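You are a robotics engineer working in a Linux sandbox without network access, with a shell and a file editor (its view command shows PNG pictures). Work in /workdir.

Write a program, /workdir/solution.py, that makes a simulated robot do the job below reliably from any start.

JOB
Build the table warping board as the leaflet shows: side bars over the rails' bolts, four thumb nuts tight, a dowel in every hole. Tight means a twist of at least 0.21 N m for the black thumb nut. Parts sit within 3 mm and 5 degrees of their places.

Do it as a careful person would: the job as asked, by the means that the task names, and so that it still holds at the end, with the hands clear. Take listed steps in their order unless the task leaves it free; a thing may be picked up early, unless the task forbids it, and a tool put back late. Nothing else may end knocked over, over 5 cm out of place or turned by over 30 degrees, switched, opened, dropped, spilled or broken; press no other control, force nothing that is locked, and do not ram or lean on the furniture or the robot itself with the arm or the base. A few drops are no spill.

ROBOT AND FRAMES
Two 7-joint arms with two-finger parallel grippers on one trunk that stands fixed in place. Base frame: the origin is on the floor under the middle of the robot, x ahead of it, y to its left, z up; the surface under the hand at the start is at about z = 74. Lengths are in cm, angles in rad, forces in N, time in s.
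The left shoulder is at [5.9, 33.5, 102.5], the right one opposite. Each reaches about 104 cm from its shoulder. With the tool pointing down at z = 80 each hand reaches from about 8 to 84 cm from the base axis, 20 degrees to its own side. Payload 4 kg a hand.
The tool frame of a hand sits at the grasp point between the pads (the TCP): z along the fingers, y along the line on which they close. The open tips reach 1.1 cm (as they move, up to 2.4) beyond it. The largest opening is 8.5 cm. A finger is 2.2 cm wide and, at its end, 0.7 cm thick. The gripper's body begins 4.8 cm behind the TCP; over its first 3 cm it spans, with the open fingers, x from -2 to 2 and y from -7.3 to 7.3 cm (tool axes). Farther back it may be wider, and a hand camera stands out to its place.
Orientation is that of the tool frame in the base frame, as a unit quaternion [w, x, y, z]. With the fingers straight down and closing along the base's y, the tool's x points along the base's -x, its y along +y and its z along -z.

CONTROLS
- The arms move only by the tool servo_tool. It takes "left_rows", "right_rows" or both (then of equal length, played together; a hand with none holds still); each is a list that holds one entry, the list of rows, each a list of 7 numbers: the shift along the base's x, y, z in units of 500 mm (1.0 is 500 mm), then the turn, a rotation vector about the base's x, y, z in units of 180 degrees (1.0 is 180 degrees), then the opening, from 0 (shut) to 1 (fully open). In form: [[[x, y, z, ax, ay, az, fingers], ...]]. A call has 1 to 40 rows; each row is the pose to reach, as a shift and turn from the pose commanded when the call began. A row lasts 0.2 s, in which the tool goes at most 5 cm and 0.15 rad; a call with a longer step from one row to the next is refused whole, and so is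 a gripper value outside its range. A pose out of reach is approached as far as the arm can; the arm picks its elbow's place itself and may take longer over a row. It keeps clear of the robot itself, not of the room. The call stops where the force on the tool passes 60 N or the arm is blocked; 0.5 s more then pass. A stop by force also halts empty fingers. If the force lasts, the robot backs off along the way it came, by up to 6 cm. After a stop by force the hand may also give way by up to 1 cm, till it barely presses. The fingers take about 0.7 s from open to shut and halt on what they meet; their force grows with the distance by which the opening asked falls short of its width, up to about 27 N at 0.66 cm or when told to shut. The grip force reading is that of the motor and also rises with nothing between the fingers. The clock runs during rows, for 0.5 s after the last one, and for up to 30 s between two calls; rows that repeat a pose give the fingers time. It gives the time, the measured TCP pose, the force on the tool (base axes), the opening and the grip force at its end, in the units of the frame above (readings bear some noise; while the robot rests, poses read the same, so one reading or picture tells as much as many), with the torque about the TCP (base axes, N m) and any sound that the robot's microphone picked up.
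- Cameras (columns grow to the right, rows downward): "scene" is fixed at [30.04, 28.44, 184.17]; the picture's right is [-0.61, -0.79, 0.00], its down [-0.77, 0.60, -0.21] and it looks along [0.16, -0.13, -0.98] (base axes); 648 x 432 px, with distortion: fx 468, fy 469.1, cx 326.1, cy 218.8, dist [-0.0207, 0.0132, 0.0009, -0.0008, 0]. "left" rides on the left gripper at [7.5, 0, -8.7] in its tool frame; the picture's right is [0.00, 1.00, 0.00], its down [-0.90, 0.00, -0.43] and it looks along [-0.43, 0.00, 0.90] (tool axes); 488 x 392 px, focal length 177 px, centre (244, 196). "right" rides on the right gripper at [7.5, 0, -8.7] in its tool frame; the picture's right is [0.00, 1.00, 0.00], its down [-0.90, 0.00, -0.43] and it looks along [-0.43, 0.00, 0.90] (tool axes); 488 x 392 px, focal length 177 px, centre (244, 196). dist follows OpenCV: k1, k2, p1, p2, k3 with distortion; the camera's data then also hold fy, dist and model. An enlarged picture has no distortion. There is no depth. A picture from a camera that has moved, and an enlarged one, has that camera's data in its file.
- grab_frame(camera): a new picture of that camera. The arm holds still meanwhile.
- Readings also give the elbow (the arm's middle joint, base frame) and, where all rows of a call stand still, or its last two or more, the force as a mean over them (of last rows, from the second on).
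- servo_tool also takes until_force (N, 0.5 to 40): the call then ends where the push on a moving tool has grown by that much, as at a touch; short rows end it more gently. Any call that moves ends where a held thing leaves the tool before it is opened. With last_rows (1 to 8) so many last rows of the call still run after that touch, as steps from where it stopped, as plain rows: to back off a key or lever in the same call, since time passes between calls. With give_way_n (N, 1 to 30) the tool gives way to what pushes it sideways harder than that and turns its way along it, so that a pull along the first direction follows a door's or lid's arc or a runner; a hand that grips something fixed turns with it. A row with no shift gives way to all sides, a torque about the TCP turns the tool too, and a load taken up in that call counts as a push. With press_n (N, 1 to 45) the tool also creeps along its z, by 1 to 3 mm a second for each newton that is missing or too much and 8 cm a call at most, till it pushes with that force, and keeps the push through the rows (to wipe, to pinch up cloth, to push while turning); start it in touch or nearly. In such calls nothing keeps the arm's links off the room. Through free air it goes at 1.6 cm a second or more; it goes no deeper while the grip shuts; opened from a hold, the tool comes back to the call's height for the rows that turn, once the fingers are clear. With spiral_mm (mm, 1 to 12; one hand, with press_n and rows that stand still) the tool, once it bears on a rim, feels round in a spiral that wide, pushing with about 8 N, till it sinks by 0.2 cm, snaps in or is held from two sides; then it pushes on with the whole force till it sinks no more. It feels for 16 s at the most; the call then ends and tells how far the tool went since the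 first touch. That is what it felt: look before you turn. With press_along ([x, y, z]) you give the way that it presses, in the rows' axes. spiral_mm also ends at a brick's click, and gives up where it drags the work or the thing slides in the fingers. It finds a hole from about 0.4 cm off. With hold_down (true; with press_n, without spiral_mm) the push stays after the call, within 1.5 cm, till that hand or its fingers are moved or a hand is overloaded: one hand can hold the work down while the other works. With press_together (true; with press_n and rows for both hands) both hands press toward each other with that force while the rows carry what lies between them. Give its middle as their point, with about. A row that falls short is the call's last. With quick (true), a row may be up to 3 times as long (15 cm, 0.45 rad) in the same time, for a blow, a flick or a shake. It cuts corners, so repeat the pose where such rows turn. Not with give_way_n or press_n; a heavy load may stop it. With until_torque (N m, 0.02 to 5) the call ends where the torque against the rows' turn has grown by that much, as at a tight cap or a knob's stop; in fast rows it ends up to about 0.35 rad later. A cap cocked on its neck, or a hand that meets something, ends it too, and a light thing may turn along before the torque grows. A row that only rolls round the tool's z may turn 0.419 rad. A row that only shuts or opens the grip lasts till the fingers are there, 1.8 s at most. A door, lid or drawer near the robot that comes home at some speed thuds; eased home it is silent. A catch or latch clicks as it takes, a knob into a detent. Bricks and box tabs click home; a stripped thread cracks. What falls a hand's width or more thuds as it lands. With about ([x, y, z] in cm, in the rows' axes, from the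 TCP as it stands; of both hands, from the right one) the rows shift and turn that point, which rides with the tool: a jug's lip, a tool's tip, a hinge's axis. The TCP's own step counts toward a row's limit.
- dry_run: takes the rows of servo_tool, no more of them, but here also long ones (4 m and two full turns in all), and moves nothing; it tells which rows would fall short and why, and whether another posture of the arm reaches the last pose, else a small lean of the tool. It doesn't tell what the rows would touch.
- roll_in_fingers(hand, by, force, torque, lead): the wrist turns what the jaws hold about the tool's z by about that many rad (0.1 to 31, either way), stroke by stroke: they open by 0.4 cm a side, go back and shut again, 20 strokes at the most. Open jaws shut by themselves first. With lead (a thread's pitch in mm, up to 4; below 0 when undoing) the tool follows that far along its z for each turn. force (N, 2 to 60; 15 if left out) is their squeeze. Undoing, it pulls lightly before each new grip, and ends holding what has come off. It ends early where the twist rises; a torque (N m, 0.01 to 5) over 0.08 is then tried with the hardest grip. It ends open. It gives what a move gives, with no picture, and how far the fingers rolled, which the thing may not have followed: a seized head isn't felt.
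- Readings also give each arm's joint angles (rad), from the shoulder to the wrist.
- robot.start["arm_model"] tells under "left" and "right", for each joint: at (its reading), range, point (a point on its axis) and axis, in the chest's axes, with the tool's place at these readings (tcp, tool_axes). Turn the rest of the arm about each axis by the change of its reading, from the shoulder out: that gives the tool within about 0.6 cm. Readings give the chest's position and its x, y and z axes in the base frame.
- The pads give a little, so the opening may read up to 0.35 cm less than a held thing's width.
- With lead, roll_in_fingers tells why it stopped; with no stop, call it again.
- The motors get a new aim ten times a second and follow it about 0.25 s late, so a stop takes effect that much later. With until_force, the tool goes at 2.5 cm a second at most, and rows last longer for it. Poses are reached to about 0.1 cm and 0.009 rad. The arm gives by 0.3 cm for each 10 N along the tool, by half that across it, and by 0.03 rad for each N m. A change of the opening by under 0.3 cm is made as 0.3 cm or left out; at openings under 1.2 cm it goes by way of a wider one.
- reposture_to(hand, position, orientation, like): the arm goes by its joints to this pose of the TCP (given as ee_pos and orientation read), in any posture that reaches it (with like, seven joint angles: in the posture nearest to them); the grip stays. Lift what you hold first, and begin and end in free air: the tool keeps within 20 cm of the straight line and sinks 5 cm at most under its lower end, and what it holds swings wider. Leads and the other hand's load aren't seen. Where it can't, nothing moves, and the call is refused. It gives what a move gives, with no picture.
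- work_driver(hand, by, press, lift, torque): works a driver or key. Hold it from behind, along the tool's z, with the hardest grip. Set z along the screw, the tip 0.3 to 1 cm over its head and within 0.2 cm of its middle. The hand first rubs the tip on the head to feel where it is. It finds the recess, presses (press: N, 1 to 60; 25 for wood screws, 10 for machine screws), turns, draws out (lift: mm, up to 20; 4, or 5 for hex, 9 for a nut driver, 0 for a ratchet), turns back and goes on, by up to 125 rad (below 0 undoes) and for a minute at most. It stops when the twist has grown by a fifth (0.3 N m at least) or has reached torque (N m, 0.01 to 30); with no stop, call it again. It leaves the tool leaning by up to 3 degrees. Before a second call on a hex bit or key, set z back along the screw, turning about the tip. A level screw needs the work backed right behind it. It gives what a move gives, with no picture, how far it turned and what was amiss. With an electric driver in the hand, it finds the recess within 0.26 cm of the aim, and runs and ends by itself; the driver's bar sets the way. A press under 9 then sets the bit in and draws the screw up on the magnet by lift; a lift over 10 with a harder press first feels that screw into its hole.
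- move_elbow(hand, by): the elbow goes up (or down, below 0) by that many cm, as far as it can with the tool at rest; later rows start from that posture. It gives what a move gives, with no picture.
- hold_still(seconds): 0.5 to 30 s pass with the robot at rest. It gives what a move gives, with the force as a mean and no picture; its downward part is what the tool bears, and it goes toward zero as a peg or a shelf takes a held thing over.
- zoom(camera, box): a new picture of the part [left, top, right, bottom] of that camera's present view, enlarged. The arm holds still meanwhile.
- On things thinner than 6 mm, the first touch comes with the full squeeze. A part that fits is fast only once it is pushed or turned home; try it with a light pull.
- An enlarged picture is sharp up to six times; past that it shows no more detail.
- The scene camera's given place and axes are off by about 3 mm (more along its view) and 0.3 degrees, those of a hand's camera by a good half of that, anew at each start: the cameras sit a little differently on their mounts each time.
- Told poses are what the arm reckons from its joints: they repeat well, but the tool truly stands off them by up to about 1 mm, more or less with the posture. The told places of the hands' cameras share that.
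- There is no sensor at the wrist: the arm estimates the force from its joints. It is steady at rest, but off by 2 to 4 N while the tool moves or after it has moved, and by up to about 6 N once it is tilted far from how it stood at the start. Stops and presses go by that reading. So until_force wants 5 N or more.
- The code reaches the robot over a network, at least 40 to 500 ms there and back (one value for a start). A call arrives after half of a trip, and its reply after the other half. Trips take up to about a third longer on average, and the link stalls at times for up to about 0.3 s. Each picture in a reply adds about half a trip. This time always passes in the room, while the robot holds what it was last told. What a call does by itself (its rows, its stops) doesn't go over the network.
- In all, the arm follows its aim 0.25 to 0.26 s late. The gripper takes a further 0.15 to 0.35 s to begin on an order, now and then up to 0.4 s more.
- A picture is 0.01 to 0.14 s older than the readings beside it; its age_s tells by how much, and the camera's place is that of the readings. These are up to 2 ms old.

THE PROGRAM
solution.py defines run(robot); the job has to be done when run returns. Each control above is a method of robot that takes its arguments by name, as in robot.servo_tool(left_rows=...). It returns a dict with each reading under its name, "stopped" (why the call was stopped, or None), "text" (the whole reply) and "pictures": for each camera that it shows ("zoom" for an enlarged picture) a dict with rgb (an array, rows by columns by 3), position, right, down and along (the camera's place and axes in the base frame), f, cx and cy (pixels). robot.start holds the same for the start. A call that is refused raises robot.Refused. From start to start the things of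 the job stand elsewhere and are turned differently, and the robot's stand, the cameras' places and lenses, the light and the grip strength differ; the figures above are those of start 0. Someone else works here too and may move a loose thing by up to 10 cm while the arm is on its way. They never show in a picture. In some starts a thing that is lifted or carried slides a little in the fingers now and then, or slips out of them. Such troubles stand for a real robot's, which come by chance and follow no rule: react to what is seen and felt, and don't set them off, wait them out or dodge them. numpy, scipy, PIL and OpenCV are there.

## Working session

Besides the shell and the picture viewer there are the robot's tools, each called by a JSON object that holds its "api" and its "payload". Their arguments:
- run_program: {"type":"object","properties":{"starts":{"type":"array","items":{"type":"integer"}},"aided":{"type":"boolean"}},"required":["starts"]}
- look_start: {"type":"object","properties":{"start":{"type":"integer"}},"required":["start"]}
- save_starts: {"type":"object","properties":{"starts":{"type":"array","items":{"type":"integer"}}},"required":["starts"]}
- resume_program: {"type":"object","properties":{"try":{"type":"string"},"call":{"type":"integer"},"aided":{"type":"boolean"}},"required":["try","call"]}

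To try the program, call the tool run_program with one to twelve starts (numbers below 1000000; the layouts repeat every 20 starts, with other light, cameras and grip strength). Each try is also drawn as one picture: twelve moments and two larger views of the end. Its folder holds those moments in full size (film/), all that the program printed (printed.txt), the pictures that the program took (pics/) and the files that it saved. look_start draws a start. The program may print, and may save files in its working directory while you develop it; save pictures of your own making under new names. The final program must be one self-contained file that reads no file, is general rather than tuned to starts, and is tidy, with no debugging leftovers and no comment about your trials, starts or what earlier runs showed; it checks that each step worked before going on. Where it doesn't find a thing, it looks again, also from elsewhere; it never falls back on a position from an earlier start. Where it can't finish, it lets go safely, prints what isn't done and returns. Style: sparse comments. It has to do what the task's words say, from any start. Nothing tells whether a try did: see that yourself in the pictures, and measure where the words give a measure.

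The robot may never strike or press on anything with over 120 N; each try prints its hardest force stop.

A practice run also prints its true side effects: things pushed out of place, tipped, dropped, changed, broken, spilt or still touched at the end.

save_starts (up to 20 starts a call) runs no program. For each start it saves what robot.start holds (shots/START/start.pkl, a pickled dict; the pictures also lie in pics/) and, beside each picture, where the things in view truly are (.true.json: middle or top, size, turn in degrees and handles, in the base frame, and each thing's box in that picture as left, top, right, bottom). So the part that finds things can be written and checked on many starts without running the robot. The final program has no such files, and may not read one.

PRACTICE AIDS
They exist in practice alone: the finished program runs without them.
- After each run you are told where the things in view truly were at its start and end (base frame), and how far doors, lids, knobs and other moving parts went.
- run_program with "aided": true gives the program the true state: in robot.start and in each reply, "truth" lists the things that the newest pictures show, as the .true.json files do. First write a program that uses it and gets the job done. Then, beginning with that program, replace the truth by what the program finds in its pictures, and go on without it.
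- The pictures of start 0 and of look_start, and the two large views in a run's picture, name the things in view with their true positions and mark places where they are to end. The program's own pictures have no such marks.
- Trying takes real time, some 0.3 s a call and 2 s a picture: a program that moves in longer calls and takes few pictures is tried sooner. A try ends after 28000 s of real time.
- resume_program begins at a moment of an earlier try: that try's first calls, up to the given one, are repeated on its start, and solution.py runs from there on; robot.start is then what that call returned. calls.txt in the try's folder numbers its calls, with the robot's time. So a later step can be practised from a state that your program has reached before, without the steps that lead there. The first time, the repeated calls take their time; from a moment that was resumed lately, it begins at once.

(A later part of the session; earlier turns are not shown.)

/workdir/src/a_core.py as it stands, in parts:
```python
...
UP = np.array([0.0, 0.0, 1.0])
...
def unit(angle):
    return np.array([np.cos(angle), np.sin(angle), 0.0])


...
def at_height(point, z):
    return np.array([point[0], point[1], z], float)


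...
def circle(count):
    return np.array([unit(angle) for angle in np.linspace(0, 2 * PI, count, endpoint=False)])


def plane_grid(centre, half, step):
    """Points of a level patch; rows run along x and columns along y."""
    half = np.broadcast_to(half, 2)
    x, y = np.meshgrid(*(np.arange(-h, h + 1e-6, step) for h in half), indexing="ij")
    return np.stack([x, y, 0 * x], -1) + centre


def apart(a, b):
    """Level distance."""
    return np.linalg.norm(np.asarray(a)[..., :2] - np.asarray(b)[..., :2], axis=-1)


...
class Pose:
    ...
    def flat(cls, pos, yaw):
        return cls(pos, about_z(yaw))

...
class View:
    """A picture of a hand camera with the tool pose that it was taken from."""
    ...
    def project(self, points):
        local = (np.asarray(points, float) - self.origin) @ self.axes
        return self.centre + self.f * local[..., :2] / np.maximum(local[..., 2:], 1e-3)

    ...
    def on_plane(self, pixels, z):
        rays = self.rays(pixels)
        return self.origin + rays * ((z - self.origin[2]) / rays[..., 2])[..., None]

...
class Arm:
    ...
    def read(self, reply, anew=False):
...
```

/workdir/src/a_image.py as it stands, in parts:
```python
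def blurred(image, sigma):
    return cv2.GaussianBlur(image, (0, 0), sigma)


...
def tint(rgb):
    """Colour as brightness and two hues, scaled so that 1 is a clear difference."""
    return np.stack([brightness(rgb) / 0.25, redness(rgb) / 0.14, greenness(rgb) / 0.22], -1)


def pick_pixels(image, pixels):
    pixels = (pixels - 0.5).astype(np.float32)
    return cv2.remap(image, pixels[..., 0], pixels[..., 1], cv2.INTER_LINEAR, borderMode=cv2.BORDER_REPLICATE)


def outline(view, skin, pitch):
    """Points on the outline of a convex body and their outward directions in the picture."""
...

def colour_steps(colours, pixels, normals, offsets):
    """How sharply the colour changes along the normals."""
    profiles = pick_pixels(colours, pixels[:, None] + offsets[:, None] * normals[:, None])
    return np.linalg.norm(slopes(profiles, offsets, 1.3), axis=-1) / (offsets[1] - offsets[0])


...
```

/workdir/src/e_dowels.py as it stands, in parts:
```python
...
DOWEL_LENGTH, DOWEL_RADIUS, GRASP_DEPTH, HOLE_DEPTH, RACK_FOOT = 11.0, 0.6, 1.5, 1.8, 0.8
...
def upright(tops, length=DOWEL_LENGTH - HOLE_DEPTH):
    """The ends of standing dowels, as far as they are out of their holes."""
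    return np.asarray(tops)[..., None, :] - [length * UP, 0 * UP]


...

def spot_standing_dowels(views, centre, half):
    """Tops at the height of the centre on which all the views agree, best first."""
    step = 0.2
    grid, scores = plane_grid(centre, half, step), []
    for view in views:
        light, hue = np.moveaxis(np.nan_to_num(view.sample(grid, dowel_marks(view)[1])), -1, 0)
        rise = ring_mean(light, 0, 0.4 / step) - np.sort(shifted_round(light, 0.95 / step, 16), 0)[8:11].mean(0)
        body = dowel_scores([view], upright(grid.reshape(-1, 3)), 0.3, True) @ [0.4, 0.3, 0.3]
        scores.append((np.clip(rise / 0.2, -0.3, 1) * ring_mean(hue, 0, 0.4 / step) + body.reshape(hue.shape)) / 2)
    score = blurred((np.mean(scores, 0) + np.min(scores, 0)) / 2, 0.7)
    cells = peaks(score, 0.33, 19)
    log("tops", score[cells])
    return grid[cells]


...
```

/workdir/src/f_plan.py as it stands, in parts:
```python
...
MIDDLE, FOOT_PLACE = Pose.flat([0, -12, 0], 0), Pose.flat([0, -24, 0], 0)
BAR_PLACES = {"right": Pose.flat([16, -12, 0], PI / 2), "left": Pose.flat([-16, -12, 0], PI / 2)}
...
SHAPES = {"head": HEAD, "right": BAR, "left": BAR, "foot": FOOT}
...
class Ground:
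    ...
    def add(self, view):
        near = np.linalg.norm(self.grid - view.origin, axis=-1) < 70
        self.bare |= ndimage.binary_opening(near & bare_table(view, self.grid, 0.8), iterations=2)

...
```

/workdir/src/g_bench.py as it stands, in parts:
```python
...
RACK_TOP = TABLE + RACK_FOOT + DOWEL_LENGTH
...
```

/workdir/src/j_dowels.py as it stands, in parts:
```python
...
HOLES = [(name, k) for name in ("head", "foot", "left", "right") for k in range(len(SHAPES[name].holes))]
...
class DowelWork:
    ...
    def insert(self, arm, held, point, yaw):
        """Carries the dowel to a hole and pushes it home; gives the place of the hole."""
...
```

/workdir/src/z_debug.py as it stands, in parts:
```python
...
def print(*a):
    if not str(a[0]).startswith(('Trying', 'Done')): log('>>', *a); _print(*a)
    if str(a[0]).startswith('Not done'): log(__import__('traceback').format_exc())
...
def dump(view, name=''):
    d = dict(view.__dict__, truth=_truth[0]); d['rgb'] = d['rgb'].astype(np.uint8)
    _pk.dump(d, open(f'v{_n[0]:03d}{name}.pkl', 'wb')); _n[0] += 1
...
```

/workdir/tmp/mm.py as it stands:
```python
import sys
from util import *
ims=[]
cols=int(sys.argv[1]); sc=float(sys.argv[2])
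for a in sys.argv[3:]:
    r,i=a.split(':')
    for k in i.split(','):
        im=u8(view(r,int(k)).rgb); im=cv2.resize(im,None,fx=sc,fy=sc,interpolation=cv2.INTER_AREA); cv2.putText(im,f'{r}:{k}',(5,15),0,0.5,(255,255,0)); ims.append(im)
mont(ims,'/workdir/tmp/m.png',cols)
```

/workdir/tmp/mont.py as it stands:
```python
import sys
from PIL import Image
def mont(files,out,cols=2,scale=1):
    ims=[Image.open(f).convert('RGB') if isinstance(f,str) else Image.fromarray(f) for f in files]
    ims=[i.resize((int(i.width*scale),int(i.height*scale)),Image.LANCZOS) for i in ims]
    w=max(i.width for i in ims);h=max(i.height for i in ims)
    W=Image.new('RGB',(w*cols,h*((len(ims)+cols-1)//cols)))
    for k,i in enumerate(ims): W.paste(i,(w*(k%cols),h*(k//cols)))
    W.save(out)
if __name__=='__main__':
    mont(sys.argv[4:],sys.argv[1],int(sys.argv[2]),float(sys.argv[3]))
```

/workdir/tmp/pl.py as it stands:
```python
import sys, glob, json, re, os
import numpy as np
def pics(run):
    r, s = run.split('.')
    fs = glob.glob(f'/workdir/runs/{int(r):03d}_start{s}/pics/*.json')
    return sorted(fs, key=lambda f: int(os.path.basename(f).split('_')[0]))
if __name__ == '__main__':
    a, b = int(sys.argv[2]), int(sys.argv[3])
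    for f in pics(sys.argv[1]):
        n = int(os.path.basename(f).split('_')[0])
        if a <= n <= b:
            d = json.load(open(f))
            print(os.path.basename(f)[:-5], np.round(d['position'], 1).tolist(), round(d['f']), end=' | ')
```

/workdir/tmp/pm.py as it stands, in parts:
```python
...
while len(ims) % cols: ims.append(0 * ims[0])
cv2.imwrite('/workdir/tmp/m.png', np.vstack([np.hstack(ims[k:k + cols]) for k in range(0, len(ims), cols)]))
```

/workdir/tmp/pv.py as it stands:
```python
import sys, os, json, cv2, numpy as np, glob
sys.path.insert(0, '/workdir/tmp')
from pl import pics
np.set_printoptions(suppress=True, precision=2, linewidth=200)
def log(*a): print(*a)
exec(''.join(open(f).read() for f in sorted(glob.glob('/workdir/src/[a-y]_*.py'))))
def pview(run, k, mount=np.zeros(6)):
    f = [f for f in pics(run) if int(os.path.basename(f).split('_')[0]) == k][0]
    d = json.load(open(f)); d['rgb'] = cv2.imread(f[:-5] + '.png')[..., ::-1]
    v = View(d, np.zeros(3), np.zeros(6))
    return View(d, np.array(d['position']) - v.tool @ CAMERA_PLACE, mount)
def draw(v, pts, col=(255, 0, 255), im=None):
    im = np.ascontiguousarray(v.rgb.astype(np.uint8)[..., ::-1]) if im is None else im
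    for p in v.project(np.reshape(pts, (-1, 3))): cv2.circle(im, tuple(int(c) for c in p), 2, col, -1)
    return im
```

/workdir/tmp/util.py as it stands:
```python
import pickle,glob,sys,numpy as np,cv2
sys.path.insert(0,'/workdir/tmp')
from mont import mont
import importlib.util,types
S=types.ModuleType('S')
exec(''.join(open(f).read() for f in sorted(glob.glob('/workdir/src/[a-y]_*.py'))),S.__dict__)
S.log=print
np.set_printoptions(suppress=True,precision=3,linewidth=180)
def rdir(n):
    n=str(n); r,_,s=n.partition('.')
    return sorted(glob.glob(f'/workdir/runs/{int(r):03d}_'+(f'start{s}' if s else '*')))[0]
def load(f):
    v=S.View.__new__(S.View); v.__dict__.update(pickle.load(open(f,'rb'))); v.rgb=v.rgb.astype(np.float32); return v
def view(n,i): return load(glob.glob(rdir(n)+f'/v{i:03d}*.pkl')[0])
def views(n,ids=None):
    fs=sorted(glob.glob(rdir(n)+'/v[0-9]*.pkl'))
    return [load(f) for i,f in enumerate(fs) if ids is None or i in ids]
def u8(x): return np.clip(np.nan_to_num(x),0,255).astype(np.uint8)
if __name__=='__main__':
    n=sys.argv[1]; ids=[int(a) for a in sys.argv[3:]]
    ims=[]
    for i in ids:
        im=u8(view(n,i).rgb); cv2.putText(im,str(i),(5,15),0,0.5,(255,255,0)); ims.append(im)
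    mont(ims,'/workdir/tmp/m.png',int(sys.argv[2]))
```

```bash
cd /workdir && cat > tmp/rk.py <<'EOF'
# data set of the close views of standing dowels
import sys, glob, re, pickle
sys.path.insert(0, '/workdir/tmp')
import pv
from pv import *
recs = []
for f in sorted(glob.glob('/workdir/runs/*/log.txt')):
    r, s = re.search(r'(\d+)_start(\d+)', f).groups()
    if int(r) < 26: continue
    v = top = None; n = 0
    for l in open(f):
        if l.startswith('  view'): v = int(l.split()[1])
        if l.startswith('DOWEL'):
            top = [float(x) for x in re.findall(r'-?\d+\.?\d*', l)][:3]
        if l.startswith('in rack') and top:
            g = glob.glob(f[:-7] + f'v{v:03d}*.pkl')
            if not g: continue
            d = pickle.load(open(g[0], 'rb'))
            tr = [np.array(t['middle']) for t in d.get('truth') or [] if 'dowel' in t['name']]
            tr = min(tr, key=lambda t: apart(t, top)) if tr else None
            recs.append((f'{int(r)}.{s}:{v}', d, np.array(top), tr))
for s in (220, 224, 227, 231):
    for f in pics(f'40.{s}'):
        d = json.load(open(f)); k = int(os.path.basename(f).split('_')[0])
        if k > 400 and 915 < d['f'] < 945 and 98.4 < d['position'][2] < 99.8:
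            v = pview(f'40.{s}', k)
            if abs(v.tool[2, 2]) > 0.995:
                top = at_height(v.tcp, RACK_TOP if v.tcp[2] > 90.3 else 85.0)
                dd = dict(v.__dict__); dd['rgb'] = dd['rgb'].astype(np.uint8)
                recs.append((f'40.{s}:{k}', dd, top, None))
pickle.dump(recs, open('/workdir/tmp/rk.pkl', 'wb')); print(len(recs), sum(r[0].startswith('40') for r in recs))
EOF
python3 tmp/rk.py; python3 - <<'EOF'
import pickle
r = pickle.load(open('/workdir/tmp/rk.pkl','rb'))
print(r[5][0], r[5][2], r[5][3], r[5][1]['truth'][:1])
import collections; print(collections.Counter(x[0].split(':')[0] for x in r))
EOF
```

```text
Traceback (most recent call last):
  File "/workdir/tmp/rk.py", line 19, in <module>
    tr = [np.array(t['middle']) for t in d.get('truth') or [] if 'dowel' in t['name']]
                   ~^^^^^^^^^^
KeyError: 'middle'
Traceback (most recent call last):
  File "<stdin>", line 2, in <module>
FileNotFoundError: [Errno 2] No such file or directory: '/workdir/tmp/rk.pkl'
```

```bash
cd /workdir && python3 - <<'EOF'
import pickle,glob
d = pickle.load(open(glob.glob('/workdir/runs/039_start103/v300*.pkl')[0],'rb')); print(d['truth'][:6])
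EOF
```

```text
[{'name': 'head rail', 'centre': [57.6, 15.5, 75.7], 'size': [36.0, 4.0, 3.4], 'yaw': -90.0, 'tilt': 0, 'foot_top_z': [74.0, 77.4]}, {'name': 'foot rail', 'centre': [33.6, 15.5, 75.7], 'size': [36.0, 4.0, 3.4], 'yaw': -91.0, 'tilt': 0, 'foot_top_z': [74.0, 77.4]}, {'name': 'side bar', 'centre': [45.5, -0.6, 75.2], 'size': [4.0, 28.0, 2.4], 'yaw': -90.0, 'tilt': 0, 'foot_top_z': [74.0, 76.4]}, {'name': 'side bar', 'centre': [45.7, 31.5, 75.2], 'size': [4.0, 28.0, 2.4], 'yaw': -90.0, 'tilt': 0, 'foot_top_z': [74.0, 76.4]}, {'name': 'birch dowel', 'centre': [49.2, 19.6, 74.6], 'size': [1.2, 1.2, 11.0], 'yaw': 103.0, 'tilt': 90, 'foot_top_z': [73.9, 75.4]}, {'name': 'birch dowel', 'centre': [44.6, -14.5, 80.3], 'size': [1.2, 1.2, 11.0], 'yaw': -90.0, 'tilt': 0, 'foot_top_z': [74.8, 85.8]}]
```

```bash
cd /workdir && sed -i "s/t\['middle'\]/t['centre']/" tmp/rk.py && python3 tmp/rk.py && cat > tmp/rk2.py <<'EOF'
import sys, pickle
sys.path.insert(0, '/workdir/tmp')
from pv import *
recs = pickle.load(open('/workdir/tmp/rk.pkl','rb'))
def mk(d):
    v = View.__new__(View); v.__dict__.update(d); v.rgb = v.rgb.astype(np.float32); return v
if __name__ == '__main__':
    import collections; print(collections.Counter(x[0].split(':')[0] for x in recs))
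    seen = collections.Counter(); ims = []
    for tag, d, top, tr in recs:
        k = tag.split(':')[0].split('.')[1]; seen[k] += 1
        if seen[k] in (2, 7):
            v = mk(d); c = v.project(top).astype(int)
            im = np.pad(v.rgb.astype(np.uint8)[..., ::-1], ((80, 80), (80, 80), (0, 0)))[c[1]:c[1] + 160, c[0]:c[0] + 160].copy()
            if im.shape[:2] == (160, 160):
                cv2.putText(im, tag, (2, 12), 0, 0.4, (0, 255, 255)); ims.append(im)
    while len(ims) % 9: ims.append(0 * ims[0])
    cv2.imwrite('/workdir/tmp/m.png', np.vstack([np.hstack(ims[k:k + 9]) for k in range(0, len(ims), 9)]))
EOF
python3 tmp/rk2.py
```

```text
358 32
Counter({'32.17': 23, '39.103': 18, '32.4': 17, '39.114': 17, '39.119': 16, '26.13': 15, '32.0': 15, '32.7': 15, '39.107': 14, '31.8': 13, '27.1': 12, '27.10': 12, '27.2': 12, '27.3': 12, '27.4': 12, '27.6': 12, '27.9': 12, '29.11': 12, '29.12': 12, '29.15': 12, '31.14': 12, '31.16': 12, '28.15': 10, '40.227': 10, '40.231': 9, '40.220': 8, '40.224': 5, '31.17': 4, '28.11': 3, '28.12': 2})
```

View /workdir/tmp/m.png

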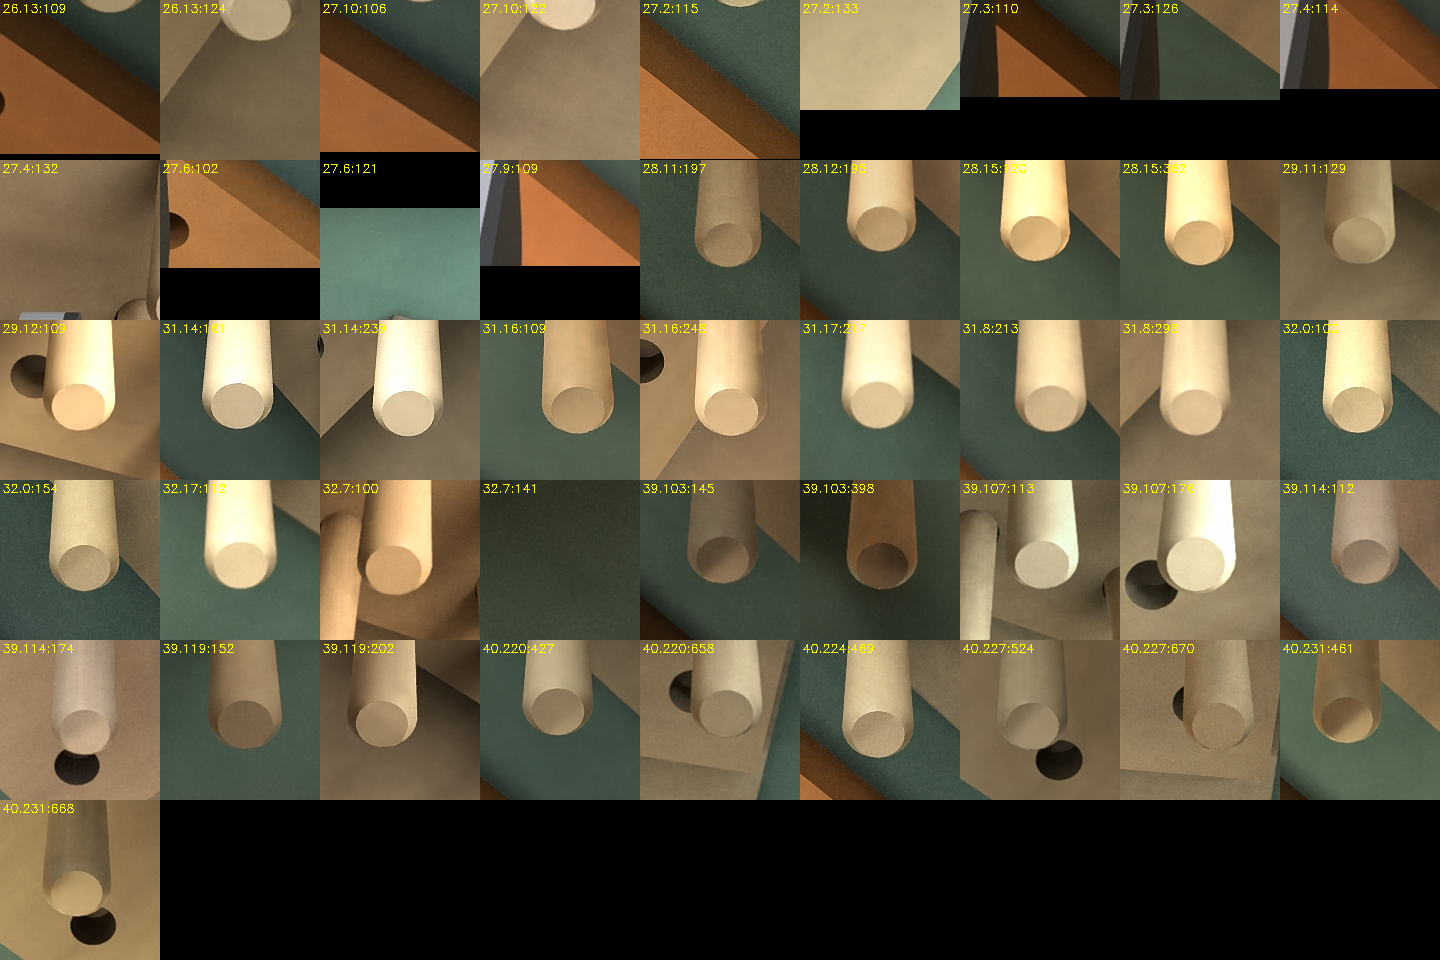

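```bash
cd /workdir && python3 - <<'EOF'
def sub(f, a, b, n=1):
    s = open(f).read()
    assert s.count(a) == n, (f, a, s.count(a))
    open(f, 'w').write(s.replace(a, b))
sub('src/a_image.py', '''def colour_steps(''', '''def edge_agreement(view, pixels, normals):
    """Near 1 where the colour changes along the normals, however faintly; near 0 where there is no edge."""
    colours = tint(blurred(view.rgb, 1.2)).astype(np.float32) * np.float32([1, 0.5, 0.5])
    down, right = (pick_pixels(slope, pixels) for slope in np.gradient(colours, axis=(0, 1)))
    across = np.sum((right * normals[..., :1] + down * normals[..., 1:]) ** 2, -1)
    total = np.sum(right ** 2 + down ** 2, -1)
    return (2 * across - total) / (total + 0.03 ** 2)


def colour_steps(''')
sub('src/e_dowels.py', '''def spot_standing_dowels(''', '''def fit_top(view, top):
    """Where a standing dowel near this point has its top, and how clearly that shows (up to 1)."""
    face = top + 0.46 * circle(36)
    body = np.vstack([face] + [top + DOWEL_RADIUS * circle(36) - depth * UP for depth in (0.3, 4)])
    points, normals = map(np.vstack, zip(outline(view, face, 0.1), outline(view, body, 0.15)))
    upper = points[:, 2] > top[2] - 3
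    shifts = plane_grid(np.zeros(3), 0.9, 0.03).reshape(-1, 1, 3)
    scores = edge_agreement(view, view.project(points[upper] + shifts), normals[upper]).mean(1)
    return top + shifts[scores.argmax(), 0], scores.max()


def spot_standing_dowels(''')
EOF
cat > tmp/rk3.py <<'EOF'
from rk2 import *
import time
rng = np.random.default_rng(0); P = []; N = []
t0 = time.time()
for tag, d, top, tr in recs:
    if int(tag.split('.')[0]) < 28: continue
    v = mk(d)
    at, sc = fit_top(v, top)
    err = apart(at, tr) if tr is not None else -1
    there = tr is None or apart(top, tr) < 0.9
    (P if there else N).append((sc, tag, round(float(err), 2), round(float(apart(at, top)), 2)))
    g = top + rng.uniform(1.9, 2.6) * unit(rng.uniform(0, 7))
    N.append((fit_top(v, g)[1], tag, 'syn', g - top))
print(time.time() - t0, len(P))
print('pos', [(round(float(a), 2), *b) for a, *b in sorted(P, key=lambda x: x[0])[:14]], np.percentile([p[0] for p in P], [5, 50]))
print('neg', [(round(float(a), 2), *b) for a, *b in sorted(N, key=lambda x: -x[0])[:8]], np.percentile([p[0] for p in N], [50, 95]))
print('err', [(round(float(a), 2), *b) for a, *b in sorted(P, key=lambda x: -x[2])[:8]], np.median([p[2] for p in P]))
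EOF
cd tmp && python3 rk3.py
```

```text
31.714945077896118 248
pos [(0.67, '40.227:622', -1.0, 0.41), (0.71, '40.227:598', -1.0, 0.21), (0.72, '40.227:567', -1.0, 0.17), (0.74, '40.227:670', -1.0, 0.35), (0.74, '31.8:367', 0.39, 0.56), (0.74, '40.220:658', -1.0, 0.13), (0.75, '39.103:301', 0.05, 0.12), (0.75, '39.114:178', 0.03, 0.15), (0.75, '40.220:625', -1.0, 0.18), (0.75, '40.227:948', -1.0, 0.25), (0.77, '40.220:689', -1.0, 0.16), (0.77, '31.16:477', 0.23, 0.54), (0.77, '40.224:643', -1.0, 0.09), (0.77, '40.224:664', -1.0, 0.04)] [0.77 0.88]
neg [(0.44, '31.14:276', 'syn', array([-0.25,  2.07,  0.  ])), (0.44, '32.7:104', 'syn', array([ 2.07, -1.18,  0.  ])), (0.43, '28.15:255', 'syn', array([-2.07,  0.38,  0.  ])), (0.42, '39.107:180', 'syn', array([ 0.85, -2.19,  0.  ])), (0.42, '32.0:195', 'syn', array([ 1.07, -1.98,  0.  ])), (0.42, '29.11:145', 'syn', array([ 2.17, -0.11,  0.  ])), (0.42, '40.227:948', 'syn', array([ 2.04, -0.82,  0.  ])), (0.41, '32.0:154', 'syn', array([ 1.22, -1.46,  0.  ]))] [0.28 0.4 ]
err [(0.74, '31.8:367', 0.39, 0.56), (0.77, '31.16:477', 0.23, 0.54), (0.81, '31.16:211', 0.19, 0.32), (0.87, '31.16:248', 0.19, 0.3), (0.87, '32.4:163', 0.19, 0.19), (0.91, '31.16:109', 0.17, 0.36), (0.85, '31.16:335', 0.17, 0.28), (0.91, '32.7:104', 0.17, 0.19)] 0.05
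```

```bash
cd /workdir && for d in runs/03[1-9]_*; do [ -f $d/log.txt ] && grep -m2 '^tops' $d/log.txt | python3 -c "
import sys,re
out=[]
for l in sys.stdin:
    x=[float(a) for a in re.findall(r'\d+\.\d*',l)]
    out.append(f'{len(x)}:{x[11] if len(x)>11 else None}/{x[12] if len(x)>12 else None}')
print('$d'[5:].replace('_start','.'),*out,end=' | ')"; done; echo; python3 - <<'EOF'
import sys; sys.path.insert(0, '/workdir/tmp')
from pl import *
for s in (220, 224):
    out = []
    for f in pics(f'40.{s}'):
        n = int(os.path.basename(f).split('_')[0]); d = json.load(open(f))
        if 113.2 < d['position'][2] < 114 and 340 < d['f'] < 420: out.append(f"{n}:{np.round(d['position']).astype(int).tolist()}".replace(' ', ''))
    print(s, ' '.join(out))
EOF
```

```text
031.14 5:None/None 11:None/None | 031.16 12:0.63/None 12:0.69/None | 031.17 7:None/None 12:0.59/None | 031.8 8:None/None 11:None/None | 032.0 5:None/None 11:None/None | 032.17 6:None/None 12:0.41/None | 032.4 5:None/None 11:None/None | 032.7 11:None/None 12:0.61/None | 033.1 12:0.56/None | 033.10 12:0.65/None | 033.19 12:0.5/None 12:0.63/None | 033.2 11:None/None 12:0.61/None | 033.3 9:None/None | 033.5 12:0.51/None 12:0.63/None | 033.6 11:None/None | 033.9 5:None/None | 034.1 12:0.58/None 12:0.6/None | 034.10 12:0.66/None 12:0.65/None | 034.13 12:0.67/None 12:0.64/None | 034.18 1:None/None 9:None/None | 034.2 12:0.47/None 12:0.63/None | 034.3 9:None/None 12:0.64/None | 034.6 11:None/None 12:0.56/None | 034.9 5:None/None 11:None/None | 035.1 12:0.56/None 12:0.6/None | 035.13 12:0.67/None 12:0.66/None | 035.2 12:0.44/None 12:0.61/None | 035.5 12:0.6/None 12:0.64/None | 036.1 12:0.57/None 12:0.61/None | 036.13 12:0.67/None 12:0.62/None | 036.2 12:0.39/None 12:0.61/None | 036.5 12:0.64/None 12:0.62/None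 | 037.5 | 038.5 | 039.103 10:None/None 12:0.61/None | 039.107 11:None/None 12:0.56/None | 039.114 5:None/None 11:None/None | 039.119 12:0.46/None 12:0.6/None | 
220 17:[50,-18,114] 20:[45,-27,114] 22:[40,-14,114] 145:[56,-18,114] 147:[51,-27,114] 149:[47,-13,114] 594:[60,-16,114] 596:[54,-25,114] 598:[50,-12,114]
224 17:[50,-18,114] 20:[44,-27,114] 22:[40,-14,114] 188:[56,-18,114] 190:[51,-27,114] 192:[47,-13,114] 696:[60,-16,113] 698:[54,-25,113] 700:[50,-12,113] 702:[64,-8,114] 704:[59,-18,114] 706:[54,-5,114]
```

```bash
cd /workdir && for r in 032_start0 032_start4 034_start18 033_start3 033_start9 039_start114; do echo $r; grep -E '^tops|^rack|^  view' runs/$r/log.txt | grep -B3 -A1 '^tops' | head -16 | awk '/view/{printf "%s ", $2} /^tops/{print} /^rack/{print $1,$2}'; done
```

```text
032_start0
3 4 5 tops [0.75 0.74 0.74 0.62 0.56]
rack 5
40 41 42 tops [0.87 0.84 0.8  0.78 0.78 0.76 0.69 0.61 0.61 0.59 0.56]
rack 11
113 114 115 tops [0.79 0.77 0.7  0.67 0.67 0.65 0.65 0.59]
032_start4
3 4 5 tops [0.78 0.77 0.75 0.62 0.6 ]
rack 5
50 51 52 tops [0.88 0.87 0.81 0.8  0.77 0.77 0.69 0.65 0.63 0.61 0.59]
rack 11
109 110 111 tops [0.92 0.83 0.8  0.78 0.74 0.71 0.7  0.67 0.66 0.6 ]
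034_start18
3 4 5 tops [0.69]
rack 1
6 7 8 tops [0.88 0.84 0.8  0.78 0.77 0.76 0.75 0.61 0.5 ]
rack 9
52 53 54 tops [0.93 0.89 0.8  0.79 0.76 0.75 0.71 0.68 0.68 0.66 0.66 0.59]
rack 12
033_start3
3 4 5 tops [0.8  0.77 0.75 0.74 0.7  0.69 0.68 0.66 0.64]
rack 9
033_start9
3 4 5 tops [0.77 0.77 0.75 0.62 0.62]
rack 5
039_start114
3 4 5 tops [0.73 0.7  0.69 0.68 0.5 ]
rack 5
6 7 8 tops [0.71 0.71 0.69 0.69 0.67 0.67 0.67 0.66 0.66 0.62 0.61]
rack 11
44 45 46 tops [0.81 0.78 0.76 0.75 0.74 0.73 0.69 0.68 0.66 0.65 0.63 0.62]
rack 12
```

```bash
cd /workdir/tmp && python3 - <<'EOF'
from util import *
ims = []
for run, ids in (('32.0', (3, 4, 5)), ('32.0', (40, 41, 42)), ('34.18', (6, 7, 8))):
    for i in ids:
        v = view(run, i); im = u8(v.rgb)[..., ::-1].copy()
        cv2.putText(im, f'{run}:{i}', (5, 15), 0, 0.5, (0, 255, 255)); ims.append(im)
cv2.imwrite('m.png', cv2.resize(np.vstack([np.hstack(ims[k:k + 3]) for k in (0, 3, 6)]), None, fx=0.8, fy=0.8))
EOF
```

```text
(no output)
```

View /workdir/tmp/m.png

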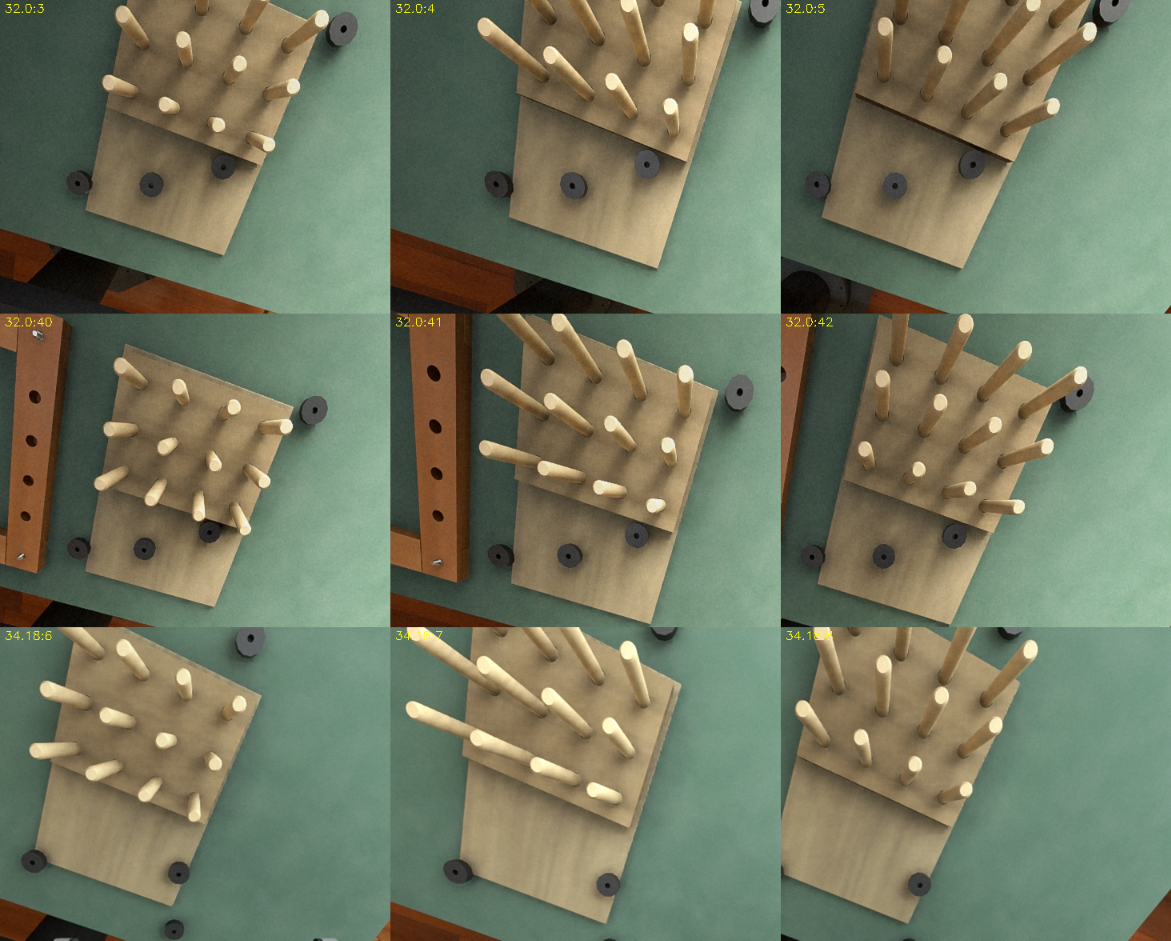

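```bash
cd /workdir && cat runs/0[23]*/log.txt | grep '^TROUBLE' | sed 's/(.*//' | sort | uniq -c | sort -rn | head -30; grep -l 'TROUBLE the \(side bar\|foot rail\|head rail\) has moved' runs/*/log.txt; python3 - <<'EOF'
import glob, pickle, numpy as np, re
for d in sorted(glob.glob('/workdir/runs/0[23]*_start*')):
    fs = sorted(glob.glob(d + '/v[0-9]*.pkl'))[:24]
    if len(fs) < 24: continue
    last = {}; ev = []
    for i, f in enumerate(fs):
        tr = pickle.load(open(f, 'rb')).get('truth') or []
        for name in ('head rail', 'foot rail', 'side bar', 'birch dowel'):
            c = np.array([t['centre'] for t in tr if t['name'] == name]).reshape(-1, 3)
            if name not in last: last[name] = c
            elif len(c) and len(last[name]):
                dist = np.linalg.norm(c[:, None] - last[name], axis=-1).min(1)
                full = {'head rail': 1, 'foot rail': 1, 'side bar': 2, 'birch dowel': 12}[name]
                if dist.max() > 0.5 and len(last[name]) >= full: ev.append((i, name, round(dist.max(), 1))); last[name] = c
                else: last[name] = np.vstack([last[name], c[dist > 0.5]])
            elif len(c): last[name] = c
    ev = [e for e in ev if e[0] < 19 or 'dowel' in e[1]]
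    if ev: print(d[-12:], ev)
EOF
```

```text
    164 TROUBLE the load is not in the fingers
     53 TROUBLE the left hand did not get where it should 
     35 TROUBLE the thumb nut is not on its bolt
     24 TROUBLE the dowel has moved
     24 TROUBLE the bolt is not where it was
     19 TROUBLE something is in the way at the thumb nut
     18 TROUBLE the dowel cannot be made out in the fingers
     16 TROUBLE a thumb nut does not come tight
     14 TROUBLE the thumb nut has moved
     12 TROUBLE the frame is not where it was
     12 TROUBLE the dowel does not stand in its hole
     11 TROUBLE the fallen dowel cannot be got at
      8 TROUBLE the side bar is nowhere to be seen
      7 TROUBLE no thumb nut is to be seen within reach
      6 TROUBLE the right arm cannot get out of the way
      4 TROUBLE the thumb nut does not go over its bolt
      4 TROUBLE the right hand did not get where it should 
      4 TROUBLE the foot rail has moved
      4 TROUBLE the camera could not be checked against a side bar
      3 TROUBLE the fallen dowel has moved
      3 TROUBLE a thumb nut is nowhere to be seen
      2 TROUBLE the side bar is not in the fingers
      2 TROUBLE the hole is not where it was
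      2 TROUBLE a load could not be brought along its way
      1 TROUBLE the left arm cannot get out of the way
runs/023_start19/log.txt
```

```bash
cd /workdir/tmp && cat > st.py <<'EOF'
import sys, glob, re, pickle
from pv import *
def mk(f):
    v = View.__new__(View); v.__dict__.update(pickle.load(open(f, 'rb'))); v.rgb = v.rgb.astype(np.float32); return v
def nums(s): return [float(x) for x in re.findall(r'-?\d+\.?\d*(?:e-?\d+)?', s)]
rows = []
for f in sorted(glob.glob('/workdir/runs/03[129]*/log.txt')):
    r, s = re.search(r'(\d+)_start(\d+)', f).groups()
    v = None; pushed = False
    for l in open(f):
        if l.startswith('  view'): v = int(l.split()[1])
        if l.startswith('  '): continue
        if l.startswith('stands') and pushed:
            vw = mk(glob.glob(f[:-7] + f'v{v:03d}*.pkl')[0]); n = nums(l)
            tr = [t for t in vw.truth or [] if 'dowel' in t['name'] and apart(t['centre'], vw.tcp) < 1.5 and abs(t['centre'][2] - 80.1) < 0.2]
            top = at_height(tr[0]['centre'] if tr else vw.tcp, 85.6)
            at, sc = fit_top(vw, top)
            rows.append((bool(tr), f'{int(r)}.{s}:{v}', n[6], n[8], round(float(sc), 2), round(float(apart(at, top)), 2)))
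        pushed = l.startswith('pushed')
P = [r for r in rows if r[0]]
print(len(P), 'neg', [r for r in rows if not r[0]])
for k in (2, 3, 4): print(k, [r[1:] for r in sorted(P, key=lambda r: r[k])[:6]])
print([r[1:] for r in sorted(P, key=lambda r: -r[5])[:6]])
EOF
python3 st.py; cd /workdir; python3 tmp/mm.py 4 0.7 32.4:104 39.119:153 31.17:218 31.14:236
```

```text
113 neg [(False, '31.14:189', 0.8, 0.21, 0.35, 0.73), (False, '31.14:238', 1.0, 0.68, 0.37, 0.91), (False, '31.14:263', 0.77, 0.67, 0.4, 0.95), (False, '31.14:301', 1.0, 0.91, 0.63, 1.04), (False, '31.16:138', 0.95, 0.96, 0.4, 0.93), (False, '31.16:203', 1.0, 0.0, 0.07, 1.23), (False, '31.16:305', 0.99, 0.56, 0.64, 0.97), (False, '31.16:334', 0.98, 0.42, 0.6, 0.99), (False, '31.16:360', 0.27, 0.1, 0.24, 0.9), (False, '31.16:407', 0.93, 0.51, 0.46, 1.19), (False, '31.16:476', 1.0, 0.55, 0.52, 0.72), (False, '31.16:535', 0.03, 0.01, 0.12, 0.79), (False, '31.17:220', 0.3, 0.16, 0.32, 0.73), (False, '31.17:242', 0.93, 0.67, 0.52, 0.63), (False, '31.17:263', 0.51, 0.01, 0.28, 0.27), (False, '31.17:312', 0.23, 0.4, 0.14, 1.02), (False, '31.8:239', 0.48, 0.55, 0.25, 0.42), (False, '31.8:261', 0.71, 0.08, 0.35, 0.3), (False, '31.8:322', 1.0, 0.37, 0.67, 1.13), (False, '31.8:347', 1.0, 0.92, 0.74, 1.08)]
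2 [('32.0:153', 0.86, 0.97, 0.89, 0.09), ('39.103:434', 0.87, 0.97, 0.89, 0.11), ('39.107:171', 0.87, 0.91, 0.95, 0.16), ('31.14:164', 0.93, 0.95, 0.95, 0.03), ('31.8:281', 0.93, 0.91, 0.89, 0.08), ('39.114:173', 0.93, 0.84, 0.94, 0.08)]
3 [('39.103:450', 1.0, 0.41, 0.77, 0.03), ('39.103:442', 1.0, 0.43, 0.77, 0.06), ('32.4:241', 0.99, 0.46, 0.77, 0.09), ('31.16:309', 1.0, 0.47, 0.81, 0.09), ('39.103:446', 1.0, 0.47, 0.73, 0.07), ('31.14:271', 0.97, 0.49, 0.79, 0.09)]
4 [('39.103:446', 1.0, 0.47, 0.73, 0.07), ('31.14:267', 0.99, 0.57, 0.77, 0.07), ('32.4:191', 1.0, 0.52, 0.77, 0.07), ('32.4:241', 0.99, 0.46, 0.77, 0.09), ('39.103:442', 1.0, 0.43, 0.77, 0.06), ('39.103:450', 1.0, 0.41, 0.77, 0.03)]
[('31.16:247', 0.96, 0.66, 0.93, 0.45), ('39.103:474', 1.0, 0.96, 0.83, 0.35), ('31.14:209', 0.96, 0.95, 0.79, 0.33), ('39.107:120', 0.94, 0.92, 0.94, 0.22), ('39.107:179', 1.0, 0.86, 0.89, 0.22), ('31.17:285', 1.0, 0.9, 0.87, 0.21)]
```

View /workdir/tmp/m.png

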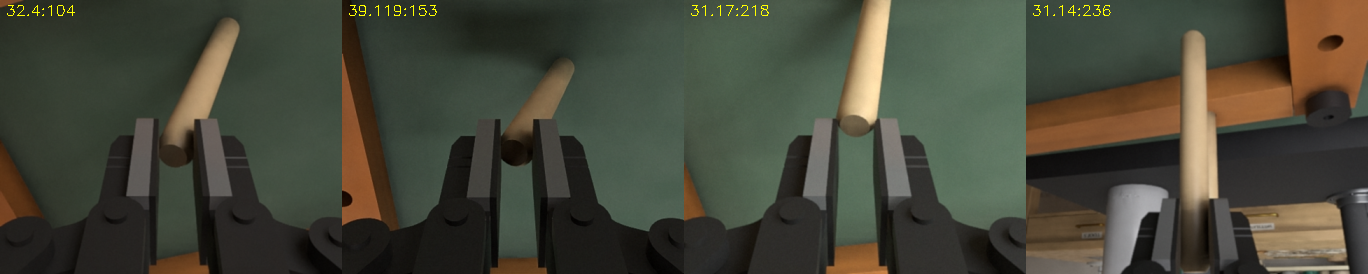

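```bash
cd /workdir/tmp && cat > st2.py <<'EOF'
import sys, glob, re, pickle
from pv import *
def mk(f):
    v = View.__new__(View); v.__dict__.update(pickle.load(open(f, 'rb'))); v.rgb = v.rgb.astype(np.float32); return v
def nums(s): return [float(x) for x in re.findall(r'-?\d+\.?\d*(?:e-?\d+)?', s)]
sets = []
for f in sorted(glob.glob('/workdir/runs/03[129]*/log.txt')):
    r, s = re.search(r'(\d+)_start(\d+)', f).groups()
    v = None; pushed = False; done = set()
    for l in open(f):
        if l.startswith('  view'): v = int(l.split()[1])
        if l.startswith('  '): continue
        if l.startswith('stands') and not pushed and v not in done:
            done.add(v)
            vs = [mk(glob.glob(f[:-7] + f'v{k:03d}*.pkl')[0]) for k in (v - 2, v - 1, v)]
            tr = vs[0].truth or []
            heads = [t for t in tr if t['name'] == 'head rail']
            if not heads: continue
            head = Pose.flat(at_height(heads[0]['centre'], 74), np.radians(heads[0]['yaw']))
            places = {'head': head, 'foot': head * FOOT_PLACE, **{k: head * p for k, p in BAR_PLACES.items()}}
            mid = vs[0].on_plane([244, 196], 80.4)
            dow = np.array([t['centre'] for vv in vs for t in vv.truth or [] if 'dowel' in t['name'] and abs(t['centre'][2] - 80.1) < 0.15 and t['tilt'] < 3]).reshape(-1, 3)
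            for name, k in HOLES:
                p = places[name](SHAPES[name].holes[k])
                if apart(p, mid) < 8:
                    d = apart(dow, p); there = d.min(initial=9) < 0.8
                    sets.append((there, f'{int(r)}.{s}:{v}', vs, at_height(dow[d.argmin()] if there else p, 85.6)))
        pushed = l.startswith('pushed')
rows = []
for there, tag, vs, top in sets:
    fits = [fit_top(v, top) for v in vs]
    sc = np.array([s * (apart(a, top) < 0.6) for a, s in fits])
    rows.append((there, tag, np.sort(sc).round(2), round(vs[0].f)))
P = sorted([r for r in rows if r[0]], key=lambda r: r[2][1]); N = sorted([r for r in rows if not r[0]], key=lambda r: -r[2][1])
print(len(P), len(N)); print(*P[:8], sep='\n'); print(*N[:8], sep='\n')
EOF
python3 st2.py
```

```text
133 161
(np.True_, '31.8:302', array([0., 0., 0.]), 700)
(np.True_, '31.8:331', array([0., 0., 0.]), 705)
(np.True_, '32.0:218', array([0. , 0. , 0.9]), 491)
(np.True_, '32.17:211', array([0., 0., 0.]), 695)
(np.True_, '32.17:271', array([0., 0., 0.]), 695)
(np.True_, '32.17:295', array([0., 0., 0.]), 697)
(np.True_, '39.114:206', array([0.65, 0.7 , 0.94]), 687)
(np.True_, '39.114:241', array([0.64, 0.7 , 0.94]), 685)
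(np.False_, '31.16:364', array([0.92, 0.94, 0.98]), 691)
(np.False_, '31.16:388', array([0.91, 0.94, 0.98]), 689)
(np.False_, '31.16:453', array([0.93, 0.93, 0.98]), 692)
(np.False_, '39.119:274', array([0.81, 0.93, 0.93]), 493)
(np.False_, '31.16:207', array([0.9 , 0.92, 0.96]), 685)
(np.False_, '31.16:252', array([0.89, 0.92, 0.94]), 683)
(np.False_, '31.16:215', array([0.88, 0.9 , 0.94]), 684)
(np.False_, '32.0:218', array([0.88, 0.9 , 0.92]), 491)
```

```bash
cd /workdir/tmp && cat >> st2.py <<'EOF'
ims = []
bad = [(s, r) for s, r in zip(sets, rows) if r[0] != (r[2][1] > 0.55)]
print(len(bad), 'next neg', [r[2] for r in N if r[2][1] < 0.55][:3])
for (there, tag, vs, top), r in bad[:20]:
    im = draw(vs[0], upright(top)); cv2.putText(im, f'{tag} {there}', (5, 25), 0, 0.9, (0, 255, 255), 2); ims.append(im)
while len(ims) % 5: ims.append(0 * ims[0])
cv2.imwrite('m.png', cv2.resize(np.vstack([np.hstack(ims[k:k + 5]) for k in range(0, len(ims), 5)]), None, fx=0.55, fy=0.55, interpolation=cv2.INTER_AREA))
EOF
python3 st2.py | tail -1
```

```text
30 next neg [array([0.  , 0.43, 0.9 ]), array([0.  , 0.26, 0.29]), array([0.  , 0.26, 0.28])]
```

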